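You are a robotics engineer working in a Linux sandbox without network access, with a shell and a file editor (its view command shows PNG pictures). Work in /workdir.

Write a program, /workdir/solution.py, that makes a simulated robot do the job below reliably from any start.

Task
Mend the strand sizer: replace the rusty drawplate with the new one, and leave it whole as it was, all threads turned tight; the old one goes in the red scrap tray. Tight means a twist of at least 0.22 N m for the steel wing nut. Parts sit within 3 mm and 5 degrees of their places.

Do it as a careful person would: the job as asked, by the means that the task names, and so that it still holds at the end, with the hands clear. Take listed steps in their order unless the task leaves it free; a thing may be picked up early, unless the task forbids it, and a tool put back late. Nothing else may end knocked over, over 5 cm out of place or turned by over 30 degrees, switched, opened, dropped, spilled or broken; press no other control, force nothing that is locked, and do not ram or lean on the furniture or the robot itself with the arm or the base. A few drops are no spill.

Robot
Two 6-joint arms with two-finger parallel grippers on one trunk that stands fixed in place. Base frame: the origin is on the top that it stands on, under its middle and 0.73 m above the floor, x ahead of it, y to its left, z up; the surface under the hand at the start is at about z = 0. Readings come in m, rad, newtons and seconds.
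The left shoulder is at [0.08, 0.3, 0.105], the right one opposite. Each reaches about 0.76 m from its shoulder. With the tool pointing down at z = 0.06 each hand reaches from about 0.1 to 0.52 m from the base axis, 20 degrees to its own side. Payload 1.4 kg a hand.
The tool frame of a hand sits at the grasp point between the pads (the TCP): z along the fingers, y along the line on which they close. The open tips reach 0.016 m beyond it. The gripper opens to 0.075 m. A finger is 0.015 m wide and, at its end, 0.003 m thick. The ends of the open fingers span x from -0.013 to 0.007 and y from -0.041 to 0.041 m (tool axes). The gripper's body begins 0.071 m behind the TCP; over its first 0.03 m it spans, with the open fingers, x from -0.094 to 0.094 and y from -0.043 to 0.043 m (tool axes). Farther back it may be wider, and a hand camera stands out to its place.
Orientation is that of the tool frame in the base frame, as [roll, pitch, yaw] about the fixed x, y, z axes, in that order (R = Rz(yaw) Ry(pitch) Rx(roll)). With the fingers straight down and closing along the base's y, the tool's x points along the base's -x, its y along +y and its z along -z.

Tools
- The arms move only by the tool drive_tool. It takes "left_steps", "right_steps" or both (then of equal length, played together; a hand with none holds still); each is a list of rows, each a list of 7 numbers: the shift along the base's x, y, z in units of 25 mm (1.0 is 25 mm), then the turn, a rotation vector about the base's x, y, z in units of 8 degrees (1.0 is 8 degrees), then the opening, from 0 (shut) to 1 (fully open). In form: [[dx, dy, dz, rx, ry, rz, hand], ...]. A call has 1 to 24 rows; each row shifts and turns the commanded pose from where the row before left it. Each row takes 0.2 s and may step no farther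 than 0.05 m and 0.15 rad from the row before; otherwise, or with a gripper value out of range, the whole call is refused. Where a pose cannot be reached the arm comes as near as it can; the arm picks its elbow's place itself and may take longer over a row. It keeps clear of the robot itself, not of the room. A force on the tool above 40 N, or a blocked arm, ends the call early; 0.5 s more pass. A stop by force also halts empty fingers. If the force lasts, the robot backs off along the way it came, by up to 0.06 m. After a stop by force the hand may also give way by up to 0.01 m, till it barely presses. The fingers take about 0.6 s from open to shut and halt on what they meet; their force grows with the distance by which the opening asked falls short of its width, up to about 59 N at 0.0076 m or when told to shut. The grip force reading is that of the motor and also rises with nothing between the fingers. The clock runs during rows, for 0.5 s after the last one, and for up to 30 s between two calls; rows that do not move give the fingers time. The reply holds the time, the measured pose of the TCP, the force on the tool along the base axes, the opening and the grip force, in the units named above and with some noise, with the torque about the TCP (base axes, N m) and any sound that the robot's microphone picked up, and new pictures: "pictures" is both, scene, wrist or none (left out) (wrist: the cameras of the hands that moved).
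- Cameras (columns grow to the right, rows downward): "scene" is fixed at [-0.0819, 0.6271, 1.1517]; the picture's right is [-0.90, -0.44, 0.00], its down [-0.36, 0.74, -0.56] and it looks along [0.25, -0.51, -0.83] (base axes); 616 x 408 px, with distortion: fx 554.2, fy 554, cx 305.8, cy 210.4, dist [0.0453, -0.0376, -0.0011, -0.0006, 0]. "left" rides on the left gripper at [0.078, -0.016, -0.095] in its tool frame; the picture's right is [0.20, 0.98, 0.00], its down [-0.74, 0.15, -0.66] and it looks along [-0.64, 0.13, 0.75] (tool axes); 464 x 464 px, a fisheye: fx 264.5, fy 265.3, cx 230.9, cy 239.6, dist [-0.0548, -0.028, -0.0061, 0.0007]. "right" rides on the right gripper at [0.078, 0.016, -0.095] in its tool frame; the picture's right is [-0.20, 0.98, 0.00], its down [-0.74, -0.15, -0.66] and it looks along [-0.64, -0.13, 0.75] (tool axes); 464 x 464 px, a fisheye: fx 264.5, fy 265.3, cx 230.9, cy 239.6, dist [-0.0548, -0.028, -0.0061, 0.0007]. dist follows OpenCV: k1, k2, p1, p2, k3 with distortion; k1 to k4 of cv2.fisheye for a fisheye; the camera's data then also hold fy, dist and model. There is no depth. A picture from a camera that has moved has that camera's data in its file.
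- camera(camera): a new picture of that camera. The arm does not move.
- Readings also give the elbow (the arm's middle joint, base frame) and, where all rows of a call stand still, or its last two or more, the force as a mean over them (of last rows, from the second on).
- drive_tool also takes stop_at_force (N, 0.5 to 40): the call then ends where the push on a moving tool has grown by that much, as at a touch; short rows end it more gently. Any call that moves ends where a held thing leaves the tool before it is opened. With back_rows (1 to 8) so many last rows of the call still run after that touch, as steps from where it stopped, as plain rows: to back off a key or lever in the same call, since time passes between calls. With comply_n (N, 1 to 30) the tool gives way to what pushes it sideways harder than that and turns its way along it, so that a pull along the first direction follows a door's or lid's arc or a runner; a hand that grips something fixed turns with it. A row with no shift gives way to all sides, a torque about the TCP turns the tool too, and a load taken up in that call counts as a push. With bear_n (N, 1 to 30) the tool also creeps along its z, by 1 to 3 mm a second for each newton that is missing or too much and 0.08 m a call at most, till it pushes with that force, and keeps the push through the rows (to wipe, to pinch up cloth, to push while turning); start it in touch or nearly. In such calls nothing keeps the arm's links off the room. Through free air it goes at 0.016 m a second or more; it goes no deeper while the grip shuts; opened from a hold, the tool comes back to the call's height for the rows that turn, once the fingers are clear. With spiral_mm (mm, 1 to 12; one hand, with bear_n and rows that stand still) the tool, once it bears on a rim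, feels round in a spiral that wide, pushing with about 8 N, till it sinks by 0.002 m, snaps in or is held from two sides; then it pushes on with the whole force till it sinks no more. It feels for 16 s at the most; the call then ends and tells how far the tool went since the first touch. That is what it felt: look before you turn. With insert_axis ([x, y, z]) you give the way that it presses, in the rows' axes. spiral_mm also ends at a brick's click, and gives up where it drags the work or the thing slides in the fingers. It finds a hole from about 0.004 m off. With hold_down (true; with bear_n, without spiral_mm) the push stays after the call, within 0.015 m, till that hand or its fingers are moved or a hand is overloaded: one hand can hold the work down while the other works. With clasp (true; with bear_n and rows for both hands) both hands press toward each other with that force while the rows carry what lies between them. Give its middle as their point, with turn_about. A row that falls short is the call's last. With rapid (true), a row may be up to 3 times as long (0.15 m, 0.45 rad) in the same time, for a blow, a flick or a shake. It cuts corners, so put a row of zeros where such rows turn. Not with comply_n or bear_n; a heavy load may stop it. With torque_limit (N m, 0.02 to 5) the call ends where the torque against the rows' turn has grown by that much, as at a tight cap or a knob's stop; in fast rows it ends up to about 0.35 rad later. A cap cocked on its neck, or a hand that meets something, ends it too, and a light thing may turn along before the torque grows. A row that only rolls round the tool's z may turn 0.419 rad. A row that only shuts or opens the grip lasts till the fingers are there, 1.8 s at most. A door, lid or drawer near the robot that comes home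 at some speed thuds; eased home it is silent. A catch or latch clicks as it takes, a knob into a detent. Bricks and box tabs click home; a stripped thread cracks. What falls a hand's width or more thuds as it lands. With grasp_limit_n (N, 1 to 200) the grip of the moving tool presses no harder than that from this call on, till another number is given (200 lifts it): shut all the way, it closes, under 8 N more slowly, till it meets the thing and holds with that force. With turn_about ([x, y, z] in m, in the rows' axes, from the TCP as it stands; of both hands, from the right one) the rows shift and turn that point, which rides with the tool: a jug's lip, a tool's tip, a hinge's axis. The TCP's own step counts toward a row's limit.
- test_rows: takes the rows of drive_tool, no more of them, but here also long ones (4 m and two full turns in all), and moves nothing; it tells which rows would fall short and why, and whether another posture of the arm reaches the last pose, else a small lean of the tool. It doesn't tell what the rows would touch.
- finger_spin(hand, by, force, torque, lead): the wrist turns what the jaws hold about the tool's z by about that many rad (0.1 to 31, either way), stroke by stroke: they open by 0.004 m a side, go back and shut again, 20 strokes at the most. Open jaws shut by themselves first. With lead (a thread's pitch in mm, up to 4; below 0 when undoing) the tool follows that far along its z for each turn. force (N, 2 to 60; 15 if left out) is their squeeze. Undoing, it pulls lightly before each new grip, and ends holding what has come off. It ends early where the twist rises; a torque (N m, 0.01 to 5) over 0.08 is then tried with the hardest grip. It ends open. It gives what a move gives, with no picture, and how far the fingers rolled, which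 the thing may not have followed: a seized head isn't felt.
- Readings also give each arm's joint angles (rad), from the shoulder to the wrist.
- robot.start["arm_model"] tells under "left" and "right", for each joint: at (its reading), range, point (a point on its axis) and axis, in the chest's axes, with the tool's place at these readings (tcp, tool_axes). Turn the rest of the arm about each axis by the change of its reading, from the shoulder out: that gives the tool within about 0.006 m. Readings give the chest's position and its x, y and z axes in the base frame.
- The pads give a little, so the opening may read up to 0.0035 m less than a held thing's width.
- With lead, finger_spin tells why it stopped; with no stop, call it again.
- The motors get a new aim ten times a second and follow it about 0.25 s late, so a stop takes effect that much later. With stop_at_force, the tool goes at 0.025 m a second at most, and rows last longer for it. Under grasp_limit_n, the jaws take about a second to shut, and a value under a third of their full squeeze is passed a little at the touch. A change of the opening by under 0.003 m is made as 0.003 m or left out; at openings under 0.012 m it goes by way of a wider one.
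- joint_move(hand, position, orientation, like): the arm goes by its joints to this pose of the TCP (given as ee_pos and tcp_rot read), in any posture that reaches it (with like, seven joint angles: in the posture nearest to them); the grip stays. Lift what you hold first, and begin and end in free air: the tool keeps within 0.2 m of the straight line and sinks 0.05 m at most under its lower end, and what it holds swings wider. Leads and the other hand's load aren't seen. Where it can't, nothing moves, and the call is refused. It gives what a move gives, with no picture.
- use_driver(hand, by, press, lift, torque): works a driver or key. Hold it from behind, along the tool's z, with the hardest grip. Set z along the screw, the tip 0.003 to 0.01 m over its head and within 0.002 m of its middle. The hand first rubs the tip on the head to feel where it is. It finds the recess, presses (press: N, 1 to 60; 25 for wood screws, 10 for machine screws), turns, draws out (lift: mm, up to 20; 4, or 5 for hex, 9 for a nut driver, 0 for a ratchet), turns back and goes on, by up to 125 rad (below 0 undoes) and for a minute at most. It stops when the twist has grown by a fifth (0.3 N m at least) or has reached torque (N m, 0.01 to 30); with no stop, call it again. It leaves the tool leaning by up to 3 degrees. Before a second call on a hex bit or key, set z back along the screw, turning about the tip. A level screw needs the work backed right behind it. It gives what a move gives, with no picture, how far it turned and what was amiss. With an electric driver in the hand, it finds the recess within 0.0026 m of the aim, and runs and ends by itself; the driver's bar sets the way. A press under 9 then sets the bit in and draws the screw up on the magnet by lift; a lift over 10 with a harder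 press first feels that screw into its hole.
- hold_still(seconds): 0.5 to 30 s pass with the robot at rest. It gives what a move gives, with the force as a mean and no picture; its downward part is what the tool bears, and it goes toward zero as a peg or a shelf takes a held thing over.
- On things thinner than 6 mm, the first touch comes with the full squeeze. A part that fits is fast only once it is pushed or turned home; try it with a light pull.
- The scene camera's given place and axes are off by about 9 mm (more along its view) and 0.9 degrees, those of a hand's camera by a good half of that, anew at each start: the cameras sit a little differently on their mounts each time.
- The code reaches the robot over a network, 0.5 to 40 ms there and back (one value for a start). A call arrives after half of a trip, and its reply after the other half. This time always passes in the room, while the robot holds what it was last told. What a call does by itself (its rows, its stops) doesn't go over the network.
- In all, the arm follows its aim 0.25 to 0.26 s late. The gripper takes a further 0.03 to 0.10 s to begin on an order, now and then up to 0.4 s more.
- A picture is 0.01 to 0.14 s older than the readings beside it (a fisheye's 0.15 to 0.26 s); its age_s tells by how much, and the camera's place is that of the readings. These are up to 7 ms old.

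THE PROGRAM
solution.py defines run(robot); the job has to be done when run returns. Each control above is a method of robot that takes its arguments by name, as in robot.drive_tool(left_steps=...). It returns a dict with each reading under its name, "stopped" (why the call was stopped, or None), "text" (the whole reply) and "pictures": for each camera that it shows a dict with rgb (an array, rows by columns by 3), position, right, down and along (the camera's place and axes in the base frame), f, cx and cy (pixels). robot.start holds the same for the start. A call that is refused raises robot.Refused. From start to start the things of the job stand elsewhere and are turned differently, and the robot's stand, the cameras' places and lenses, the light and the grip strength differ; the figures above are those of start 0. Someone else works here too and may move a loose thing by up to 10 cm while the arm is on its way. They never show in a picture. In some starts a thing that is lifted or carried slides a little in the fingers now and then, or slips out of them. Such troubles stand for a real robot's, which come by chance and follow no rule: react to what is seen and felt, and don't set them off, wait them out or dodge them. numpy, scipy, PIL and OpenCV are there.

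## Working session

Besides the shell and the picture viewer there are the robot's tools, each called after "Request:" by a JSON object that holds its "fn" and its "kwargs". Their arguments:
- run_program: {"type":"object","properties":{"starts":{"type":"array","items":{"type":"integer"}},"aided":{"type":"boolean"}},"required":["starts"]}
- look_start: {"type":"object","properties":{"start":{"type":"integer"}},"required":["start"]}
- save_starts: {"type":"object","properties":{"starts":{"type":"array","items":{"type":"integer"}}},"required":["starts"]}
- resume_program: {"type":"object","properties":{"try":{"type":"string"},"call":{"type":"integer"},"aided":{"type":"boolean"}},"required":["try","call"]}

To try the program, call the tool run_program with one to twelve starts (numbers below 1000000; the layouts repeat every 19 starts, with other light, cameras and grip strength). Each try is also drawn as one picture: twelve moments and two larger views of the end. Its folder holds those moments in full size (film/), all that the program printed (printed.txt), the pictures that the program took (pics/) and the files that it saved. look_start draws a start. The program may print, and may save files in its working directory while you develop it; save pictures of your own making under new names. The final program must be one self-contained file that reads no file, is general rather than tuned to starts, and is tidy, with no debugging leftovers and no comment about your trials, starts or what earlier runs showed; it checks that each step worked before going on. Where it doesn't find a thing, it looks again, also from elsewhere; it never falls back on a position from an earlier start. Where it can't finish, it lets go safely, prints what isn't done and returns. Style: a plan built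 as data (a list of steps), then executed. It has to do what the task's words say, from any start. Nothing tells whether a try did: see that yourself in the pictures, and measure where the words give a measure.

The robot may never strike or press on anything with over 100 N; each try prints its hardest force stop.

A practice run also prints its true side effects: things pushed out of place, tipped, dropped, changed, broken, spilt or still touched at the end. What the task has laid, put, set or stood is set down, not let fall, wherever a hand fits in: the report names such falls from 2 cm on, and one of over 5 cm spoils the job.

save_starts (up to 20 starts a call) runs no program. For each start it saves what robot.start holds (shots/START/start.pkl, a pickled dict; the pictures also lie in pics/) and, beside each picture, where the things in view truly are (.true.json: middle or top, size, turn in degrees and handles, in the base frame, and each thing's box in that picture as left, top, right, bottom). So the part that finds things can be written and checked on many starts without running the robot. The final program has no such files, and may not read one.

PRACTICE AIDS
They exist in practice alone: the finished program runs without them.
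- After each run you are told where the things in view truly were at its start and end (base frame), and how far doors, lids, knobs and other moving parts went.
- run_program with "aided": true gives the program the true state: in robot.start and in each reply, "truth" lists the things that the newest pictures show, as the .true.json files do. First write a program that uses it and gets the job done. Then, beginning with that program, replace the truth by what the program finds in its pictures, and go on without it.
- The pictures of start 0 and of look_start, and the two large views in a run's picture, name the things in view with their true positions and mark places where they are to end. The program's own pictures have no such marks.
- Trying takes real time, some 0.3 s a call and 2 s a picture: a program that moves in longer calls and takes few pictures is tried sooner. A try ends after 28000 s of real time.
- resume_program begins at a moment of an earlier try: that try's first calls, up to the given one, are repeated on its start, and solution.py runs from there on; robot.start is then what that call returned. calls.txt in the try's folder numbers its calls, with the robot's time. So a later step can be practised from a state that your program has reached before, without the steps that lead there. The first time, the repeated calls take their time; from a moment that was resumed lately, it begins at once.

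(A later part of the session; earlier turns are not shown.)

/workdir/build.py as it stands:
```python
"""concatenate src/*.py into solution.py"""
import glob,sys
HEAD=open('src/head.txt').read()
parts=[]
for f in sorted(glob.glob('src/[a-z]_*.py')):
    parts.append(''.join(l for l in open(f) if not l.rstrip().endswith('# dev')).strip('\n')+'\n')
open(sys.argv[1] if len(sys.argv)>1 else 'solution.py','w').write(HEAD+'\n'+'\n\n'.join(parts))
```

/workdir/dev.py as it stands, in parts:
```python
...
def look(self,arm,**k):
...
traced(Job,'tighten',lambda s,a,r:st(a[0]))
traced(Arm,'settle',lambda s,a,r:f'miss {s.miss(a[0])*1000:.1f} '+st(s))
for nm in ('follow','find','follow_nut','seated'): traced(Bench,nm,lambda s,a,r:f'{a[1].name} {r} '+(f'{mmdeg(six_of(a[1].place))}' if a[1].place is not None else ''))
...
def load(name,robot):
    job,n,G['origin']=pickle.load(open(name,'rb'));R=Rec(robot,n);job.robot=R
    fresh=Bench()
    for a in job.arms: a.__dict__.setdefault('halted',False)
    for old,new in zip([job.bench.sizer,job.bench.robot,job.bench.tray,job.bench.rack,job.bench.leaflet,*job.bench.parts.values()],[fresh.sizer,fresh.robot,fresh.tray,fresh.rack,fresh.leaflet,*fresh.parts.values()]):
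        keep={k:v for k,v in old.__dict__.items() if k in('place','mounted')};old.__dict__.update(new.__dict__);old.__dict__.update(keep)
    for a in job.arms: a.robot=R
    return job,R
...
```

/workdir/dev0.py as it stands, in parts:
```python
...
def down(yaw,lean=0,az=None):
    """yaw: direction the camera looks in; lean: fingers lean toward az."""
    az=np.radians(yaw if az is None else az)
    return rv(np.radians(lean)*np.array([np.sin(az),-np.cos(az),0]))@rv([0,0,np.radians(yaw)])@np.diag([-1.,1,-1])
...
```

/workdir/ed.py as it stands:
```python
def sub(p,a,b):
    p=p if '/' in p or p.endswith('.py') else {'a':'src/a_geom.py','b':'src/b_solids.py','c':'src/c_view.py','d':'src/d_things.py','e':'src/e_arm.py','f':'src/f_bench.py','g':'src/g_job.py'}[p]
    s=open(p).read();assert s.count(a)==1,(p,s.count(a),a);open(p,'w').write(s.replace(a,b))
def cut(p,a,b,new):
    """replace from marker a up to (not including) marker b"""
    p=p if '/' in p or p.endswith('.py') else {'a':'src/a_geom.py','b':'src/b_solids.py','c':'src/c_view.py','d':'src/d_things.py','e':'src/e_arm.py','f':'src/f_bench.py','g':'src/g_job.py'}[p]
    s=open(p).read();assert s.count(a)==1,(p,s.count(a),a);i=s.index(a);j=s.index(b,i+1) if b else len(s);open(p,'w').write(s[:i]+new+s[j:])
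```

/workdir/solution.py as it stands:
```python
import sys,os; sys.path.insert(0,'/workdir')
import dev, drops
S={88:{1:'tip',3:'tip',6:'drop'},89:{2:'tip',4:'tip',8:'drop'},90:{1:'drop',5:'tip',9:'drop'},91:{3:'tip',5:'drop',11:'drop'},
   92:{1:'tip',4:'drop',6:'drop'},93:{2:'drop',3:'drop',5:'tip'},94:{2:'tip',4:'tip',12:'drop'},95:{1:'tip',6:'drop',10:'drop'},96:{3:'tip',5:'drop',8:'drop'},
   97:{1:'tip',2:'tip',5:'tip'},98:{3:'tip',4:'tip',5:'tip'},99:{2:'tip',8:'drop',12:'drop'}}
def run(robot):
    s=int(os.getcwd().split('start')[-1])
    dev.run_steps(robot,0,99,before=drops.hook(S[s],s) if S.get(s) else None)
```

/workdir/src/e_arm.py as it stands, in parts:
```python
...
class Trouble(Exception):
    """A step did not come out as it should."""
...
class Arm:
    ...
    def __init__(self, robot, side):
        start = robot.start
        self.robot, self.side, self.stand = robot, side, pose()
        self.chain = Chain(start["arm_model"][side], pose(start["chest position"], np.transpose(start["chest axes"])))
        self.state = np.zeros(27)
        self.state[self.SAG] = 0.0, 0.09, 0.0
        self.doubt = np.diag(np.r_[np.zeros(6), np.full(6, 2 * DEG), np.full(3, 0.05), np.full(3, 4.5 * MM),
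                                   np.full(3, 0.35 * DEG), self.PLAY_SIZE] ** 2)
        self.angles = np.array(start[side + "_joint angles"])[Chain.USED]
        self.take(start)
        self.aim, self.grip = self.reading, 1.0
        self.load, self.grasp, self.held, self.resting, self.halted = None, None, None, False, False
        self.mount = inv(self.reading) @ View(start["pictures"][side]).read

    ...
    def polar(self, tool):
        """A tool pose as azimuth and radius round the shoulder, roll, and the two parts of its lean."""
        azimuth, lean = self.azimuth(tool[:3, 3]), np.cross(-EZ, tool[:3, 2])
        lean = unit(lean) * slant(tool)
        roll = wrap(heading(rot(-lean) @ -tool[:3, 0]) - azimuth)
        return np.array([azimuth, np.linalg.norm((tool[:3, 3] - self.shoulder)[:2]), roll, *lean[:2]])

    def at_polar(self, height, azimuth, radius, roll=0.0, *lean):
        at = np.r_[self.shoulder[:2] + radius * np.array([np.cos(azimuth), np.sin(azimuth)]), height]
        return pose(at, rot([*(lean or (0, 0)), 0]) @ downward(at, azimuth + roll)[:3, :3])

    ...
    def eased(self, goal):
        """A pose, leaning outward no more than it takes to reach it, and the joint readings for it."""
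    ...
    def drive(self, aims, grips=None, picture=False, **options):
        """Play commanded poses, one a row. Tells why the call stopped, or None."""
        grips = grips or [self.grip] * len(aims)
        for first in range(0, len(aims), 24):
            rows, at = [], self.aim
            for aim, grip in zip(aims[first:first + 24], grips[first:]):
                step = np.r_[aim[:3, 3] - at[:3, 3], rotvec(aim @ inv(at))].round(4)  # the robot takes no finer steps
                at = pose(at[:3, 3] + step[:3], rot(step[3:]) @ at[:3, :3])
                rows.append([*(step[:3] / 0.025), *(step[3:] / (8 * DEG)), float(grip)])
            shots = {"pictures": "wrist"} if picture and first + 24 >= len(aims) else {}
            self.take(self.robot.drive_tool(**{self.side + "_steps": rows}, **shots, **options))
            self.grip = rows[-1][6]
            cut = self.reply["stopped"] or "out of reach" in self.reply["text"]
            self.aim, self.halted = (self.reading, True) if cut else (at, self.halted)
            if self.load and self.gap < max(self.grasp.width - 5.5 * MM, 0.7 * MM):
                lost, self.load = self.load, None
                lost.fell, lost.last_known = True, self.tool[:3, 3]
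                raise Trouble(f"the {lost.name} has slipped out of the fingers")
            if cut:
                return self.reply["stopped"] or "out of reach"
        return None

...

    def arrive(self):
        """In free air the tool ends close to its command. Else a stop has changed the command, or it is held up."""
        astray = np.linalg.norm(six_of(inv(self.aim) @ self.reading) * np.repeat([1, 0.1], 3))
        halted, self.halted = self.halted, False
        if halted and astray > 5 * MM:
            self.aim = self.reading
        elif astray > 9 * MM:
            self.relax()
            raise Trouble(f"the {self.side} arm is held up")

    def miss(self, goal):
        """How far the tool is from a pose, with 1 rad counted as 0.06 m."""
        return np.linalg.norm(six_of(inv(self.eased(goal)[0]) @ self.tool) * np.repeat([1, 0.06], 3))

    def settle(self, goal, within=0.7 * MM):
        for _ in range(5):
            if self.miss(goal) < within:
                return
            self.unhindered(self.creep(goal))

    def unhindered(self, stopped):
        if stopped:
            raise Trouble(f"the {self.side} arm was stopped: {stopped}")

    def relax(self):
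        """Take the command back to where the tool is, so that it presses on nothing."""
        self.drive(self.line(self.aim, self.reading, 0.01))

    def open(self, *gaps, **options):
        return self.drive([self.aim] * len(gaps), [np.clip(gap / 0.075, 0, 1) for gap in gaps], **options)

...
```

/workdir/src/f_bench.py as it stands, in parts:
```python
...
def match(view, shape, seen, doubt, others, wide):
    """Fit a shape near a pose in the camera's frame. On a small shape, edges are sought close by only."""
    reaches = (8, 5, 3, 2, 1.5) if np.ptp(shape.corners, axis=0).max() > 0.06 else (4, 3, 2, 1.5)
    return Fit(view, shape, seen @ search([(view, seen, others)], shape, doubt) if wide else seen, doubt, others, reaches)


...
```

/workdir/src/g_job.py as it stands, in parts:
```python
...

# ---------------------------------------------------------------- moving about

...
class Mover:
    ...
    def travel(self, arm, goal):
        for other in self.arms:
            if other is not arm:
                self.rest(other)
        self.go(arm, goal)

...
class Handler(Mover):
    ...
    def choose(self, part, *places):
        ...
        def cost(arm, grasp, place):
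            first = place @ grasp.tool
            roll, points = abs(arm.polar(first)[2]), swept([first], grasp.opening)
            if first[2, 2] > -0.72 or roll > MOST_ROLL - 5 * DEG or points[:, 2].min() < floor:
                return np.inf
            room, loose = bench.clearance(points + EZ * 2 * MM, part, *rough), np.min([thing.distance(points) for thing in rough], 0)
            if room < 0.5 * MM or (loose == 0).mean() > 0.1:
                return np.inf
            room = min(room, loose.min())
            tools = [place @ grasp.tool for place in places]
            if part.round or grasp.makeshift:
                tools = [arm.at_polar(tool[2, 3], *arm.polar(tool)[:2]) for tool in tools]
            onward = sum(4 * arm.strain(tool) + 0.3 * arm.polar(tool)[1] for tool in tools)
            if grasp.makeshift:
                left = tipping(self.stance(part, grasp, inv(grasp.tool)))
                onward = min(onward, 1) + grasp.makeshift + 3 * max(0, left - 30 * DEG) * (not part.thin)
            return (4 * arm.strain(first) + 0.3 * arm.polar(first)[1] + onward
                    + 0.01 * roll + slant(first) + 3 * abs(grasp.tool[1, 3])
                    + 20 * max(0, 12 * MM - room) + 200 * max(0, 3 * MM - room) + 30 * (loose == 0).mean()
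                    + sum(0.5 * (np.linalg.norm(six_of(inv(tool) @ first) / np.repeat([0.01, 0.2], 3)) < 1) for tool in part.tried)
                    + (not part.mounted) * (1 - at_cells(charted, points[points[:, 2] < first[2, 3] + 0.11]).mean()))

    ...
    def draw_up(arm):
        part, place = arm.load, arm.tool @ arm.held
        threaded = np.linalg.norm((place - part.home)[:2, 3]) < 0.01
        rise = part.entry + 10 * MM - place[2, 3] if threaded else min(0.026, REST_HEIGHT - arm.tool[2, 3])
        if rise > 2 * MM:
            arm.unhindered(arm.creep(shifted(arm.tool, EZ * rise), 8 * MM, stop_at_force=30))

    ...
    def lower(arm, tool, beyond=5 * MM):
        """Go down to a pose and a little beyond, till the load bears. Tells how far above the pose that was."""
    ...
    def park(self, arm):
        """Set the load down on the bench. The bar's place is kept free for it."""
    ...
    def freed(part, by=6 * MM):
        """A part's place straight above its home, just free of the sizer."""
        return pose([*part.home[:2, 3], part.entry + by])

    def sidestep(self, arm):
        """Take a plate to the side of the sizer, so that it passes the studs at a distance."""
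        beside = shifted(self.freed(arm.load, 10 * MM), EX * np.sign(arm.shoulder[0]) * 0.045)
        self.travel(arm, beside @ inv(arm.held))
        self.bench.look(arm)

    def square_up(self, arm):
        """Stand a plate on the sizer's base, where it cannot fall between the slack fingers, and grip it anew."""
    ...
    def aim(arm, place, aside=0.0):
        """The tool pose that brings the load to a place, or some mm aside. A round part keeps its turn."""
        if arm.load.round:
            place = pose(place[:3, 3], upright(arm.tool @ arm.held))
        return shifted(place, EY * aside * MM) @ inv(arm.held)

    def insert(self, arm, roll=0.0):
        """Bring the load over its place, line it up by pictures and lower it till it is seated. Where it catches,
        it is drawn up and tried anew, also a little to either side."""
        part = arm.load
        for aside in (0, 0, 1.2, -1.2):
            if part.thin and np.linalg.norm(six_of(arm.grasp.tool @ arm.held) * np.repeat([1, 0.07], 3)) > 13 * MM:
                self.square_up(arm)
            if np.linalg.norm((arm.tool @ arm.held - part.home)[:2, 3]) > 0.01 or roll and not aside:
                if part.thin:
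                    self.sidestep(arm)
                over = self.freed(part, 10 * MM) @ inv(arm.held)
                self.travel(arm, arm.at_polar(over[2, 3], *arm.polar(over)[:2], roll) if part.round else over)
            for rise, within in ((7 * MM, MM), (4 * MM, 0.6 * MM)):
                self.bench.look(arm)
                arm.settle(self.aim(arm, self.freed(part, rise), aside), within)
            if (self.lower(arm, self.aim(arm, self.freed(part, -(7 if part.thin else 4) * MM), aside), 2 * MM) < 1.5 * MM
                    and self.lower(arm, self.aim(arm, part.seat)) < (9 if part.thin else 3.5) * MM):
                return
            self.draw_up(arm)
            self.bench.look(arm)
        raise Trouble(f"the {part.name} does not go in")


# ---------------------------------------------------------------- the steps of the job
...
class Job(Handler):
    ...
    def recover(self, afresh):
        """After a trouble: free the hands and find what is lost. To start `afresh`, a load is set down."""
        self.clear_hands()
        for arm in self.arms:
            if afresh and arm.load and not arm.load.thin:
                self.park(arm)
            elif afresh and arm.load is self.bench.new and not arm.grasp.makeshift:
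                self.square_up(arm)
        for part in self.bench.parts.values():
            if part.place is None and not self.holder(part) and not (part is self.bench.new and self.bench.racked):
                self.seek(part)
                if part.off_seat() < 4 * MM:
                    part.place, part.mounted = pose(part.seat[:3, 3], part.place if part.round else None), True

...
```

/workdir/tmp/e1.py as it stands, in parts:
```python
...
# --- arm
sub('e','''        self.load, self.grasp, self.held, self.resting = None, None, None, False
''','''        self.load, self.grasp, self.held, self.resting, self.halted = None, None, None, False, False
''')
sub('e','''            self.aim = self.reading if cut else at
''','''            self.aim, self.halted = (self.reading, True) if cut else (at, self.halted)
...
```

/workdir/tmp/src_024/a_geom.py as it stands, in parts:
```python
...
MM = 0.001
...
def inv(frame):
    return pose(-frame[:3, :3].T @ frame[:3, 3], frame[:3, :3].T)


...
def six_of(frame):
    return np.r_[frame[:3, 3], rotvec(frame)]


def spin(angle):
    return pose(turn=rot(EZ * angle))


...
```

```bash
cd /workdir && python3 - <<'E'
import glob,re
for f in sorted(glob.glob('runs/02[1-4]_*/out.txt')):
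    stop=None
    for l in open(f):
        if l.startswith('   !') and ('stopped' in l or 'reach' in l): stop=l.strip()[:90]
        if l.startswith('  go #'):
            if 'lag [0. 0. 0.]' in l: print(f[5:17],re.sub(' +',' ',l.strip())[:120],'|',stop)
            stop=None
E
```

```text
023_start83/ go #923 t=1416.4 tool [ 19.26 424.47 163.54] roll -2 lag [0. 0. 0.] F [1.59 0.82 1.3 ] Tz 0.02 gap 63.5 | ! 916 ['stopped in row 3 (left hand): the torque grew by the amount asked; the commanded p
023_start85/ go #136 t=266.0 tool [ -82.44 -213.57 180.11] roll 46 lag [0. 0. 0.] F [0.4 0. 0.2] Tz 0.04 gap 75.0 | None
023_start85/ go #257 t=494.5 tool [160.69 383.89 69.19] roll -1 lag [0. 0. 0.] F [-1.5 -0.21 -0.2 ] Tz 0.01 gap 75.0 | None
023_start85/ go #273 t=517.9 tool [127.58 384.46 45.11] roll 30 lag [0. 0. 0.] F [2.39 1.62 0.1 ] Tz -0.02 gap 10.8 | None
023_start85/ go #389 t=731.4 tool [ 99.86 -116.51 53.2 ] roll -6 lag [0. 0. 0.] F [ 0.7 0.4 -0. ] Tz 0.05 gap 20.7 | None
023_start85/ go #619 t=1007.4 tool [100.8 -4.03 37.08] roll -21 lag [0. 0. 0.] F [1.1 0.01 0.4 ] Tz -0.01 gap 55.2 | None
024_start90/ go #154 t=353.4 tool [63.59 93.3 39.23] roll 27 lag [0. 0. 0.] F [-2.95 -5.68 9.9 ] Tz -0.04 gap 74.0 | None
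024_start90/ go #172 t=377.2 tool [ 37.55 -292.3 165.55] roll 1 lag [0. 0. 0.] F [1.4 0.04 1.2 ] Tz -0.01 gap 73.0 | ! 169 ['right hand out of reach, approached as far as the arm can: row 12 (row 12: joint 4
024_start91/ go #795 t=1086.8 tool [ -3.95 5.88 146.19] roll 40 lag [0. 0. 0.] F [-1.4 -0.81 -0.4 ] Tz 0.05 gap 2.0 | ! 791 ['stopped in row 4 (right hand): the force on the tool changed by as much as was ask
024_start91/ go #915 t=1236.4 tool [ 182.79 -363.67 109.19] roll -95 lag [0. 0. 0.] F [ 1.39 2.31 18.8 ] Tz -0.02 gap 1.9 | ! 911 ['stopped in row 2 (right hand): the force on the tool changed by as much as was ask
024_start91/ go #930 t=1259.3 tool [ 16.51 -246.98 156.6 ] roll 1 lag [0. 0. 0.] F [ 1.8 -0.69 1.1 ] Tz 0.00 gap 57.6 | ! 924 ['stopped in row 9 (right hand): the force on the tool passed its limit at 42 N (the
024_start92/ go #330 t=559.1 tool [-11.84 -1.82 137.27] roll 28 lag [0. 0. 0.] F [-3.6 -0.68 -2.5 ] Tz -0.18 gap 2.0 | None
024_start96/ go #448 t=716.8 tool [104.23 84.05 49.88] roll -19 lag [0. 0. 0.] F [ 0.29 -1.2 1.1 ] Tz -0.00 gap 42.8 | ! 441 ['stopped in row 6 (left hand): the force on the tool changed by as much as was aske
024_start98/ go #274 t=482.5 tool [-11.65 -0.03 139.55] roll 29 lag [0. 0. 0.] F [-5.1 -1.39 -1.6 ] Tz -0.17 gap 1.9 | None
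024_start98/ go #520 t=911.3 tool [ 30.01 26.02 122.5 ] roll 0 lag [0. 0. 0.] F [-0.4 -2.2 0.7] Tz -0.06 gap 75.0 | None
024_start98/ go #522 t=913.8 tool [ 49.45 37.61 121.39] roll 58 lag [0. 0. 0.] F [ 1.49 -3.2 0.2 ] Tz -0.04 gap 75.0 | None
024_start99/ go #520 t=754.9 tool [-47.42 -28.43 129.11] roll 29 lag [0. 0. 0.] F [ 1.01 0.58 -0.6 ] Tz -0.01 gap 2.0 | ! 515 ['stopped in row 6 (right hand): the force on the tool changed by as much as was ask
024_start99/ go #598 t=841.9 tool [-47.13 -29.92 126.2 ] roll 29 lag [0. 0. 0.] F [ 0.82 1.29 -0.9 ] Tz 0.02 gap 2.0 | ! 593 ['stopped in row 6 (right hand): the force on the tool changed by as much as was ask
024_start99/ go #839 t=1066.2 tool [-179.65 -36.13 72.46] roll 10 lag [0. 0. 0.] F [-0.94 -2.39 8.3 ] Tz -0.02 gap 2.0 | ! 836 ['stopped in row 4 (right hand): the force on the tool changed by as much as was ask
024_start99/ go #852 t=1085.7 tool [-179. -36.82 72.06] roll 11 lag [0. 0. 0.] F [-0.25 -3.5 9.8 ] Tz -0.04 gap 2.0 | ! 848 ['right hand out of reach, approached as far as the arm can: row 2 (row 2: the arm w
```

```bash
cd /workdir && cat > tmp/e2.py <<'E'
import sys; sys.path.insert(0,'/workdir')
from ed import *
sub('e','''self.resting, self.halted = None, None, None, False, False''','''self.resting = None, None, None, False''')
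sub('e','''self.aim, self.halted = (self.reading, True) if cut else (at, self.halted)''','''self.aim = self.reading if cut else at''')
cut('e','    def arrive(self):','    def miss(self','''    def arrive(self):
        """In free air the tool ends close to its command. If not, it is held up, or a stop has changed the command."""
        astray = apart(self.aim, self.reading, 0.1)
        held_up = astray > 8 * MM and np.linalg.norm(self.force) > 4
        if held_up:
            self.relax()
        if astray > 5 * MM:
            self.aim = self.reading
        self.unhindered(held_up and "something holds it up")

''')
cut('e','    def miss(self','    def settle(','')
sub('e','if self.miss(goal) < within:','if apart(self.eased(goal)[0], self.tool, 0.06) < within:')
sub('a','''def spin(angle):''','''def apart(one, other, lever):
    """How far two poses are from each other, with 1 rad counted as `lever`."""
    return np.linalg.norm(six_of(inv(one) @ other) * np.repeat([1, lever], 3))


def spin(angle):''')
sub('g','''sum(0.5 * (np.linalg.norm(six_of(inv(tool) @ first) / np.repeat([0.01, 0.2], 3)) < 1) for tool in part.tried)''','''sum(0.5 * (apart(tool, first, 0.05) < 0.01) for tool in part.tried)''')
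cut('g','    def insert(self, arm, roll=0.0):','# ------','''    def insert(self, arm, roll=0.0):
        """Bring the load over its place, line it up by pictures and lower it till it is seated. Where it catches,
        it is drawn up and tried anew, also a little to either side."""
        part = arm.load
        if part.thin and np.linalg.norm((arm.tool @ arm.held)[:2, 3]) > 0.01:
            self.sidestep(arm)
        over = self.freed(part, 10 * MM) @ inv(arm.held)
        self.travel(arm, arm.at_polar(over[2, 3], *arm.polar(over)[:2], roll) if part.round else over)
        entered, seated = (-7 * MM, 9 * MM) if part.thin else (-4 * MM, 3.5 * MM)
        for aside in (0, 0, 1.5, -1.5):
            for rise, within in ((7 * MM, MM), (4 * MM, 0.6 * MM)):
                self.bench.look(arm)
                if part.thin and apart(inv(arm.grasp.tool), arm.held, 0.07) > 14 * MM:
                    raise Trouble(f"the {part.name} sits askew in the fingers")
                arm.settle(self.aim(arm, self.freed(part, rise), aside), within)
            if (self.lower(arm, self.aim(arm, self.freed(part, entered), aside), 2 * MM) < MM
                    and self.lower(arm, self.aim(arm, part.seat)) < seated):
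                return
            self.draw_up(arm)
        raise Trouble(f"the {part.name} does not go in")


''')
sub('g','''        """After a trouble: free the hands and find what is lost. To start `afresh`, a load is set down."""''','''        """After a trouble: free the hands and find what is lost. To start `afresh`, a load is set down. The new
        plate would fall flat, and is gripped anew instead."""''')
sub('g','''            if afresh and arm.load and not arm.load.thin:
                self.park(arm)
            elif afresh and arm.load is self.bench.new and not arm.grasp.makeshift:
                self.square_up(arm)''','''            if arm.load is self.bench.new and not arm.grasp.makeshift:
                self.square_up(arm)
            elif afresh and arm.load and not arm.load.thin:
                self.park(arm)''')
sub('dev.py',"f'miss {s.miss(a[0])*1000:.1f} '","f'miss {apart(s.eased(a[0])[0],s.tool,.06)*1000:.1f} '")
E
python3 tmp/e2.py; cat tmp/dry.py | head -50; grep -n 'def sidestep' -A8 src/g_job.py
```

```text
from grasps import *
import glob
def fresh(d):
    job,R=dev.load(d+'/end.pkl',Dummy());b=job.bench;f=Bench()
    for p,q in zip(b.parts.values(),f.parts.values()): p.place,p.mounted=q.place,q.mounted
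    b.racked=True;b.new.place=b.rack.place@RACKED
    for a in job.arms: a.load=None
    kinematic(job);return job
def stub(job):
    b=job.bench;log=[]
    b.look=lambda arm:None;b.follow=lambda v,t:True;b.seated=lambda *a:True
    def grip(arm,part,g): arm.gap=g.width;T=inv(g.tool);log.append(f'{arm.side[0]}{np.degrees(slant(arm.tool)):.0f}/{np.degrees(arm.polar(arm.tool)[2]):.0f}'+('M' if g.makeshift else ''))
    job.grip=grip
    def lower(arm,tool,beyond=0): arm.move(tool);return 0
    job.lower=lower
    old=job.go
    def go(arm,goal):
        c=job.route(arm,goal)[1]
        if c: log.append(f'CROWD{c*1000:.0f}')
        old(arm,goal)
    job.go=go
    for a in job.arms:
        def op(*gaps,a=a,**k): a.gap=gaps[-1]
        a.open=op
    return log
if __name__=='__main__':
  for d in sorted(glob.glob('/workdir/runs/022_start*'))[int(sys.argv[1])::2]:
    job=fresh(d);log=stub(job);t0=time.time();print(d[-2:],(-job.bench.robot.place[:2,3]*1000).round(),end=' ')
    try:
        for step,name in PLAN[1:-1]:
            part=job.bench.parts[name]
            if step=='unscrew': part.place=part.seat@spin(1.);step='take_off'
            if step=='screw_on': arm=job.take(part,job.freed(part));job.insert(arm,STROKE_END);job.release(arm,part.seat);part.mounted=True
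            else: getattr(job,step)(part)
            print(*log,*([(part.place[:2,3]*1000).round().astype(int)] if step=='take_off' else []),end=' | ');log.clear()
    except Trouble as e: print('TROUBLE',step,name,e,end='')
    print(f'{time.time()-t0:.0f}s',flush=True)
431:    def sidestep(self, arm):
432-        """Take a plate to the side of the sizer, so that it passes the studs at a distance."""
433-        beside = shifted(self.freed(arm.load, 10 * MM), EX * np.sign(arm.shoulder[0]) * 0.045)
434-        self.travel(arm, beside @ inv(arm.held))
435-        self.bench.look(arm)
436-
437-    def square_up(self, arm):
438-        """Stand a plate on the sizer's base, where it cannot fall between the slack fingers, and grip it anew."""
439-        part, grasp = arm.load, arm.grasp
```

```bash
cd /workdir && python3 - <<'E'
import glob,re
for f in sorted(glob.glob('runs/0[12][0-9]_*/out.txt')):
    inj=False;step=None;out=[];last='';n=0
    for l in open(f):
        if l.startswith('=='): step=l.split()[1];n+=1
        if l.startswith(('LET GO','TIP')): inj=True
        if l.startswith('   !'): last=l.strip()[:70]
        m=re.match(r'  (\w+) #',l)
        if m: prev=m.group(1)
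        if l.startswith('Trouble') and ('slipped' in l or 'not where' in l or 'not close' in l):
            if not inj: out.append(f'{step}:{l[13:].strip()[:26]}(after {prev})')
            inj=False
    if n>3: print(f[5:16],n,out[:4])
E
```

```text
018_start2/ 7 []
018_start3/ 8 []
020_start3/ 7 []
021_start38 14 []
021_start39 9 []
021_start40 14 []
021_start42 14 []
021_start43 14 []
021_start45 14 []
021_start46 10 []
021_start47 14 []
021_start49 8 []
021_start51 14 []
021_start53 14 []
023_start76 8 ['7:new plate is not where it (after follow)']
023_start77 14 ['5:clamp bar has slipped out (after grip)']
023_start80 14 []
023_start81 4 []
023_start83 14 ['8:clamp bar is not where it (after follow)', '8:clamp bar is not where it (after follow)', '8:clamp bar is not where it (after follow)', '8:clamp bar is not where it (after follow)']
023_start85 14 ['1:right wing nut is not wher(after follow)', '1:right wing nut is not wher(after follow)']
023_start86 4 []
023_start87 14 []
024_start88 14 []
024_start89 9 []
024_start91 8 []
024_start92 14 ['4:right collar is not where (after follow)']
024_start93 14 []
024_start94 8 ['7:new plate is not where it (after follow)', '7:new plate is not where it (after follow)', '7:new plate is not where it (after follow)', '7:new plate is not where it (after follow)']
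024_start95 14 []
024_start96 14 []
024_start97 14 []
024_start98 8 ['7:new plate has slipped out (after settle)']
024_start99 8 ['7:new plate has slipped out (after grip)', '7:new plate has slipped out (after parking)']
```

```bash
cd /workdir && ls && wc -l src/* && cat solution.py && cat dev.py && cat build.py && cat drops.py && cat tmp/dry.py
```

```text
__pycache__
ba.py
build.py
dev.py
dev0.py
drops.py
dv.py
ed.py
exp.py
kin.py
pics
runs
shapes_dev.py
sheet.py
shots
show.sh
solution.py
src
start0
stats.py
t1.py
t2.py
t3.py
t4.py
tmp
vis0.py
      0 src/__pycache__
    102 src/a_geom.py
     73 src/b_solids.py
    237 src/c_view.py
    180 src/d_things.py
    260 src/e_arm.py
    345 src/f_bench.py
    725 src/g_job.py
      5 src/head.txt
   1927 totalwc: src/__pycache__: Is a directory
```

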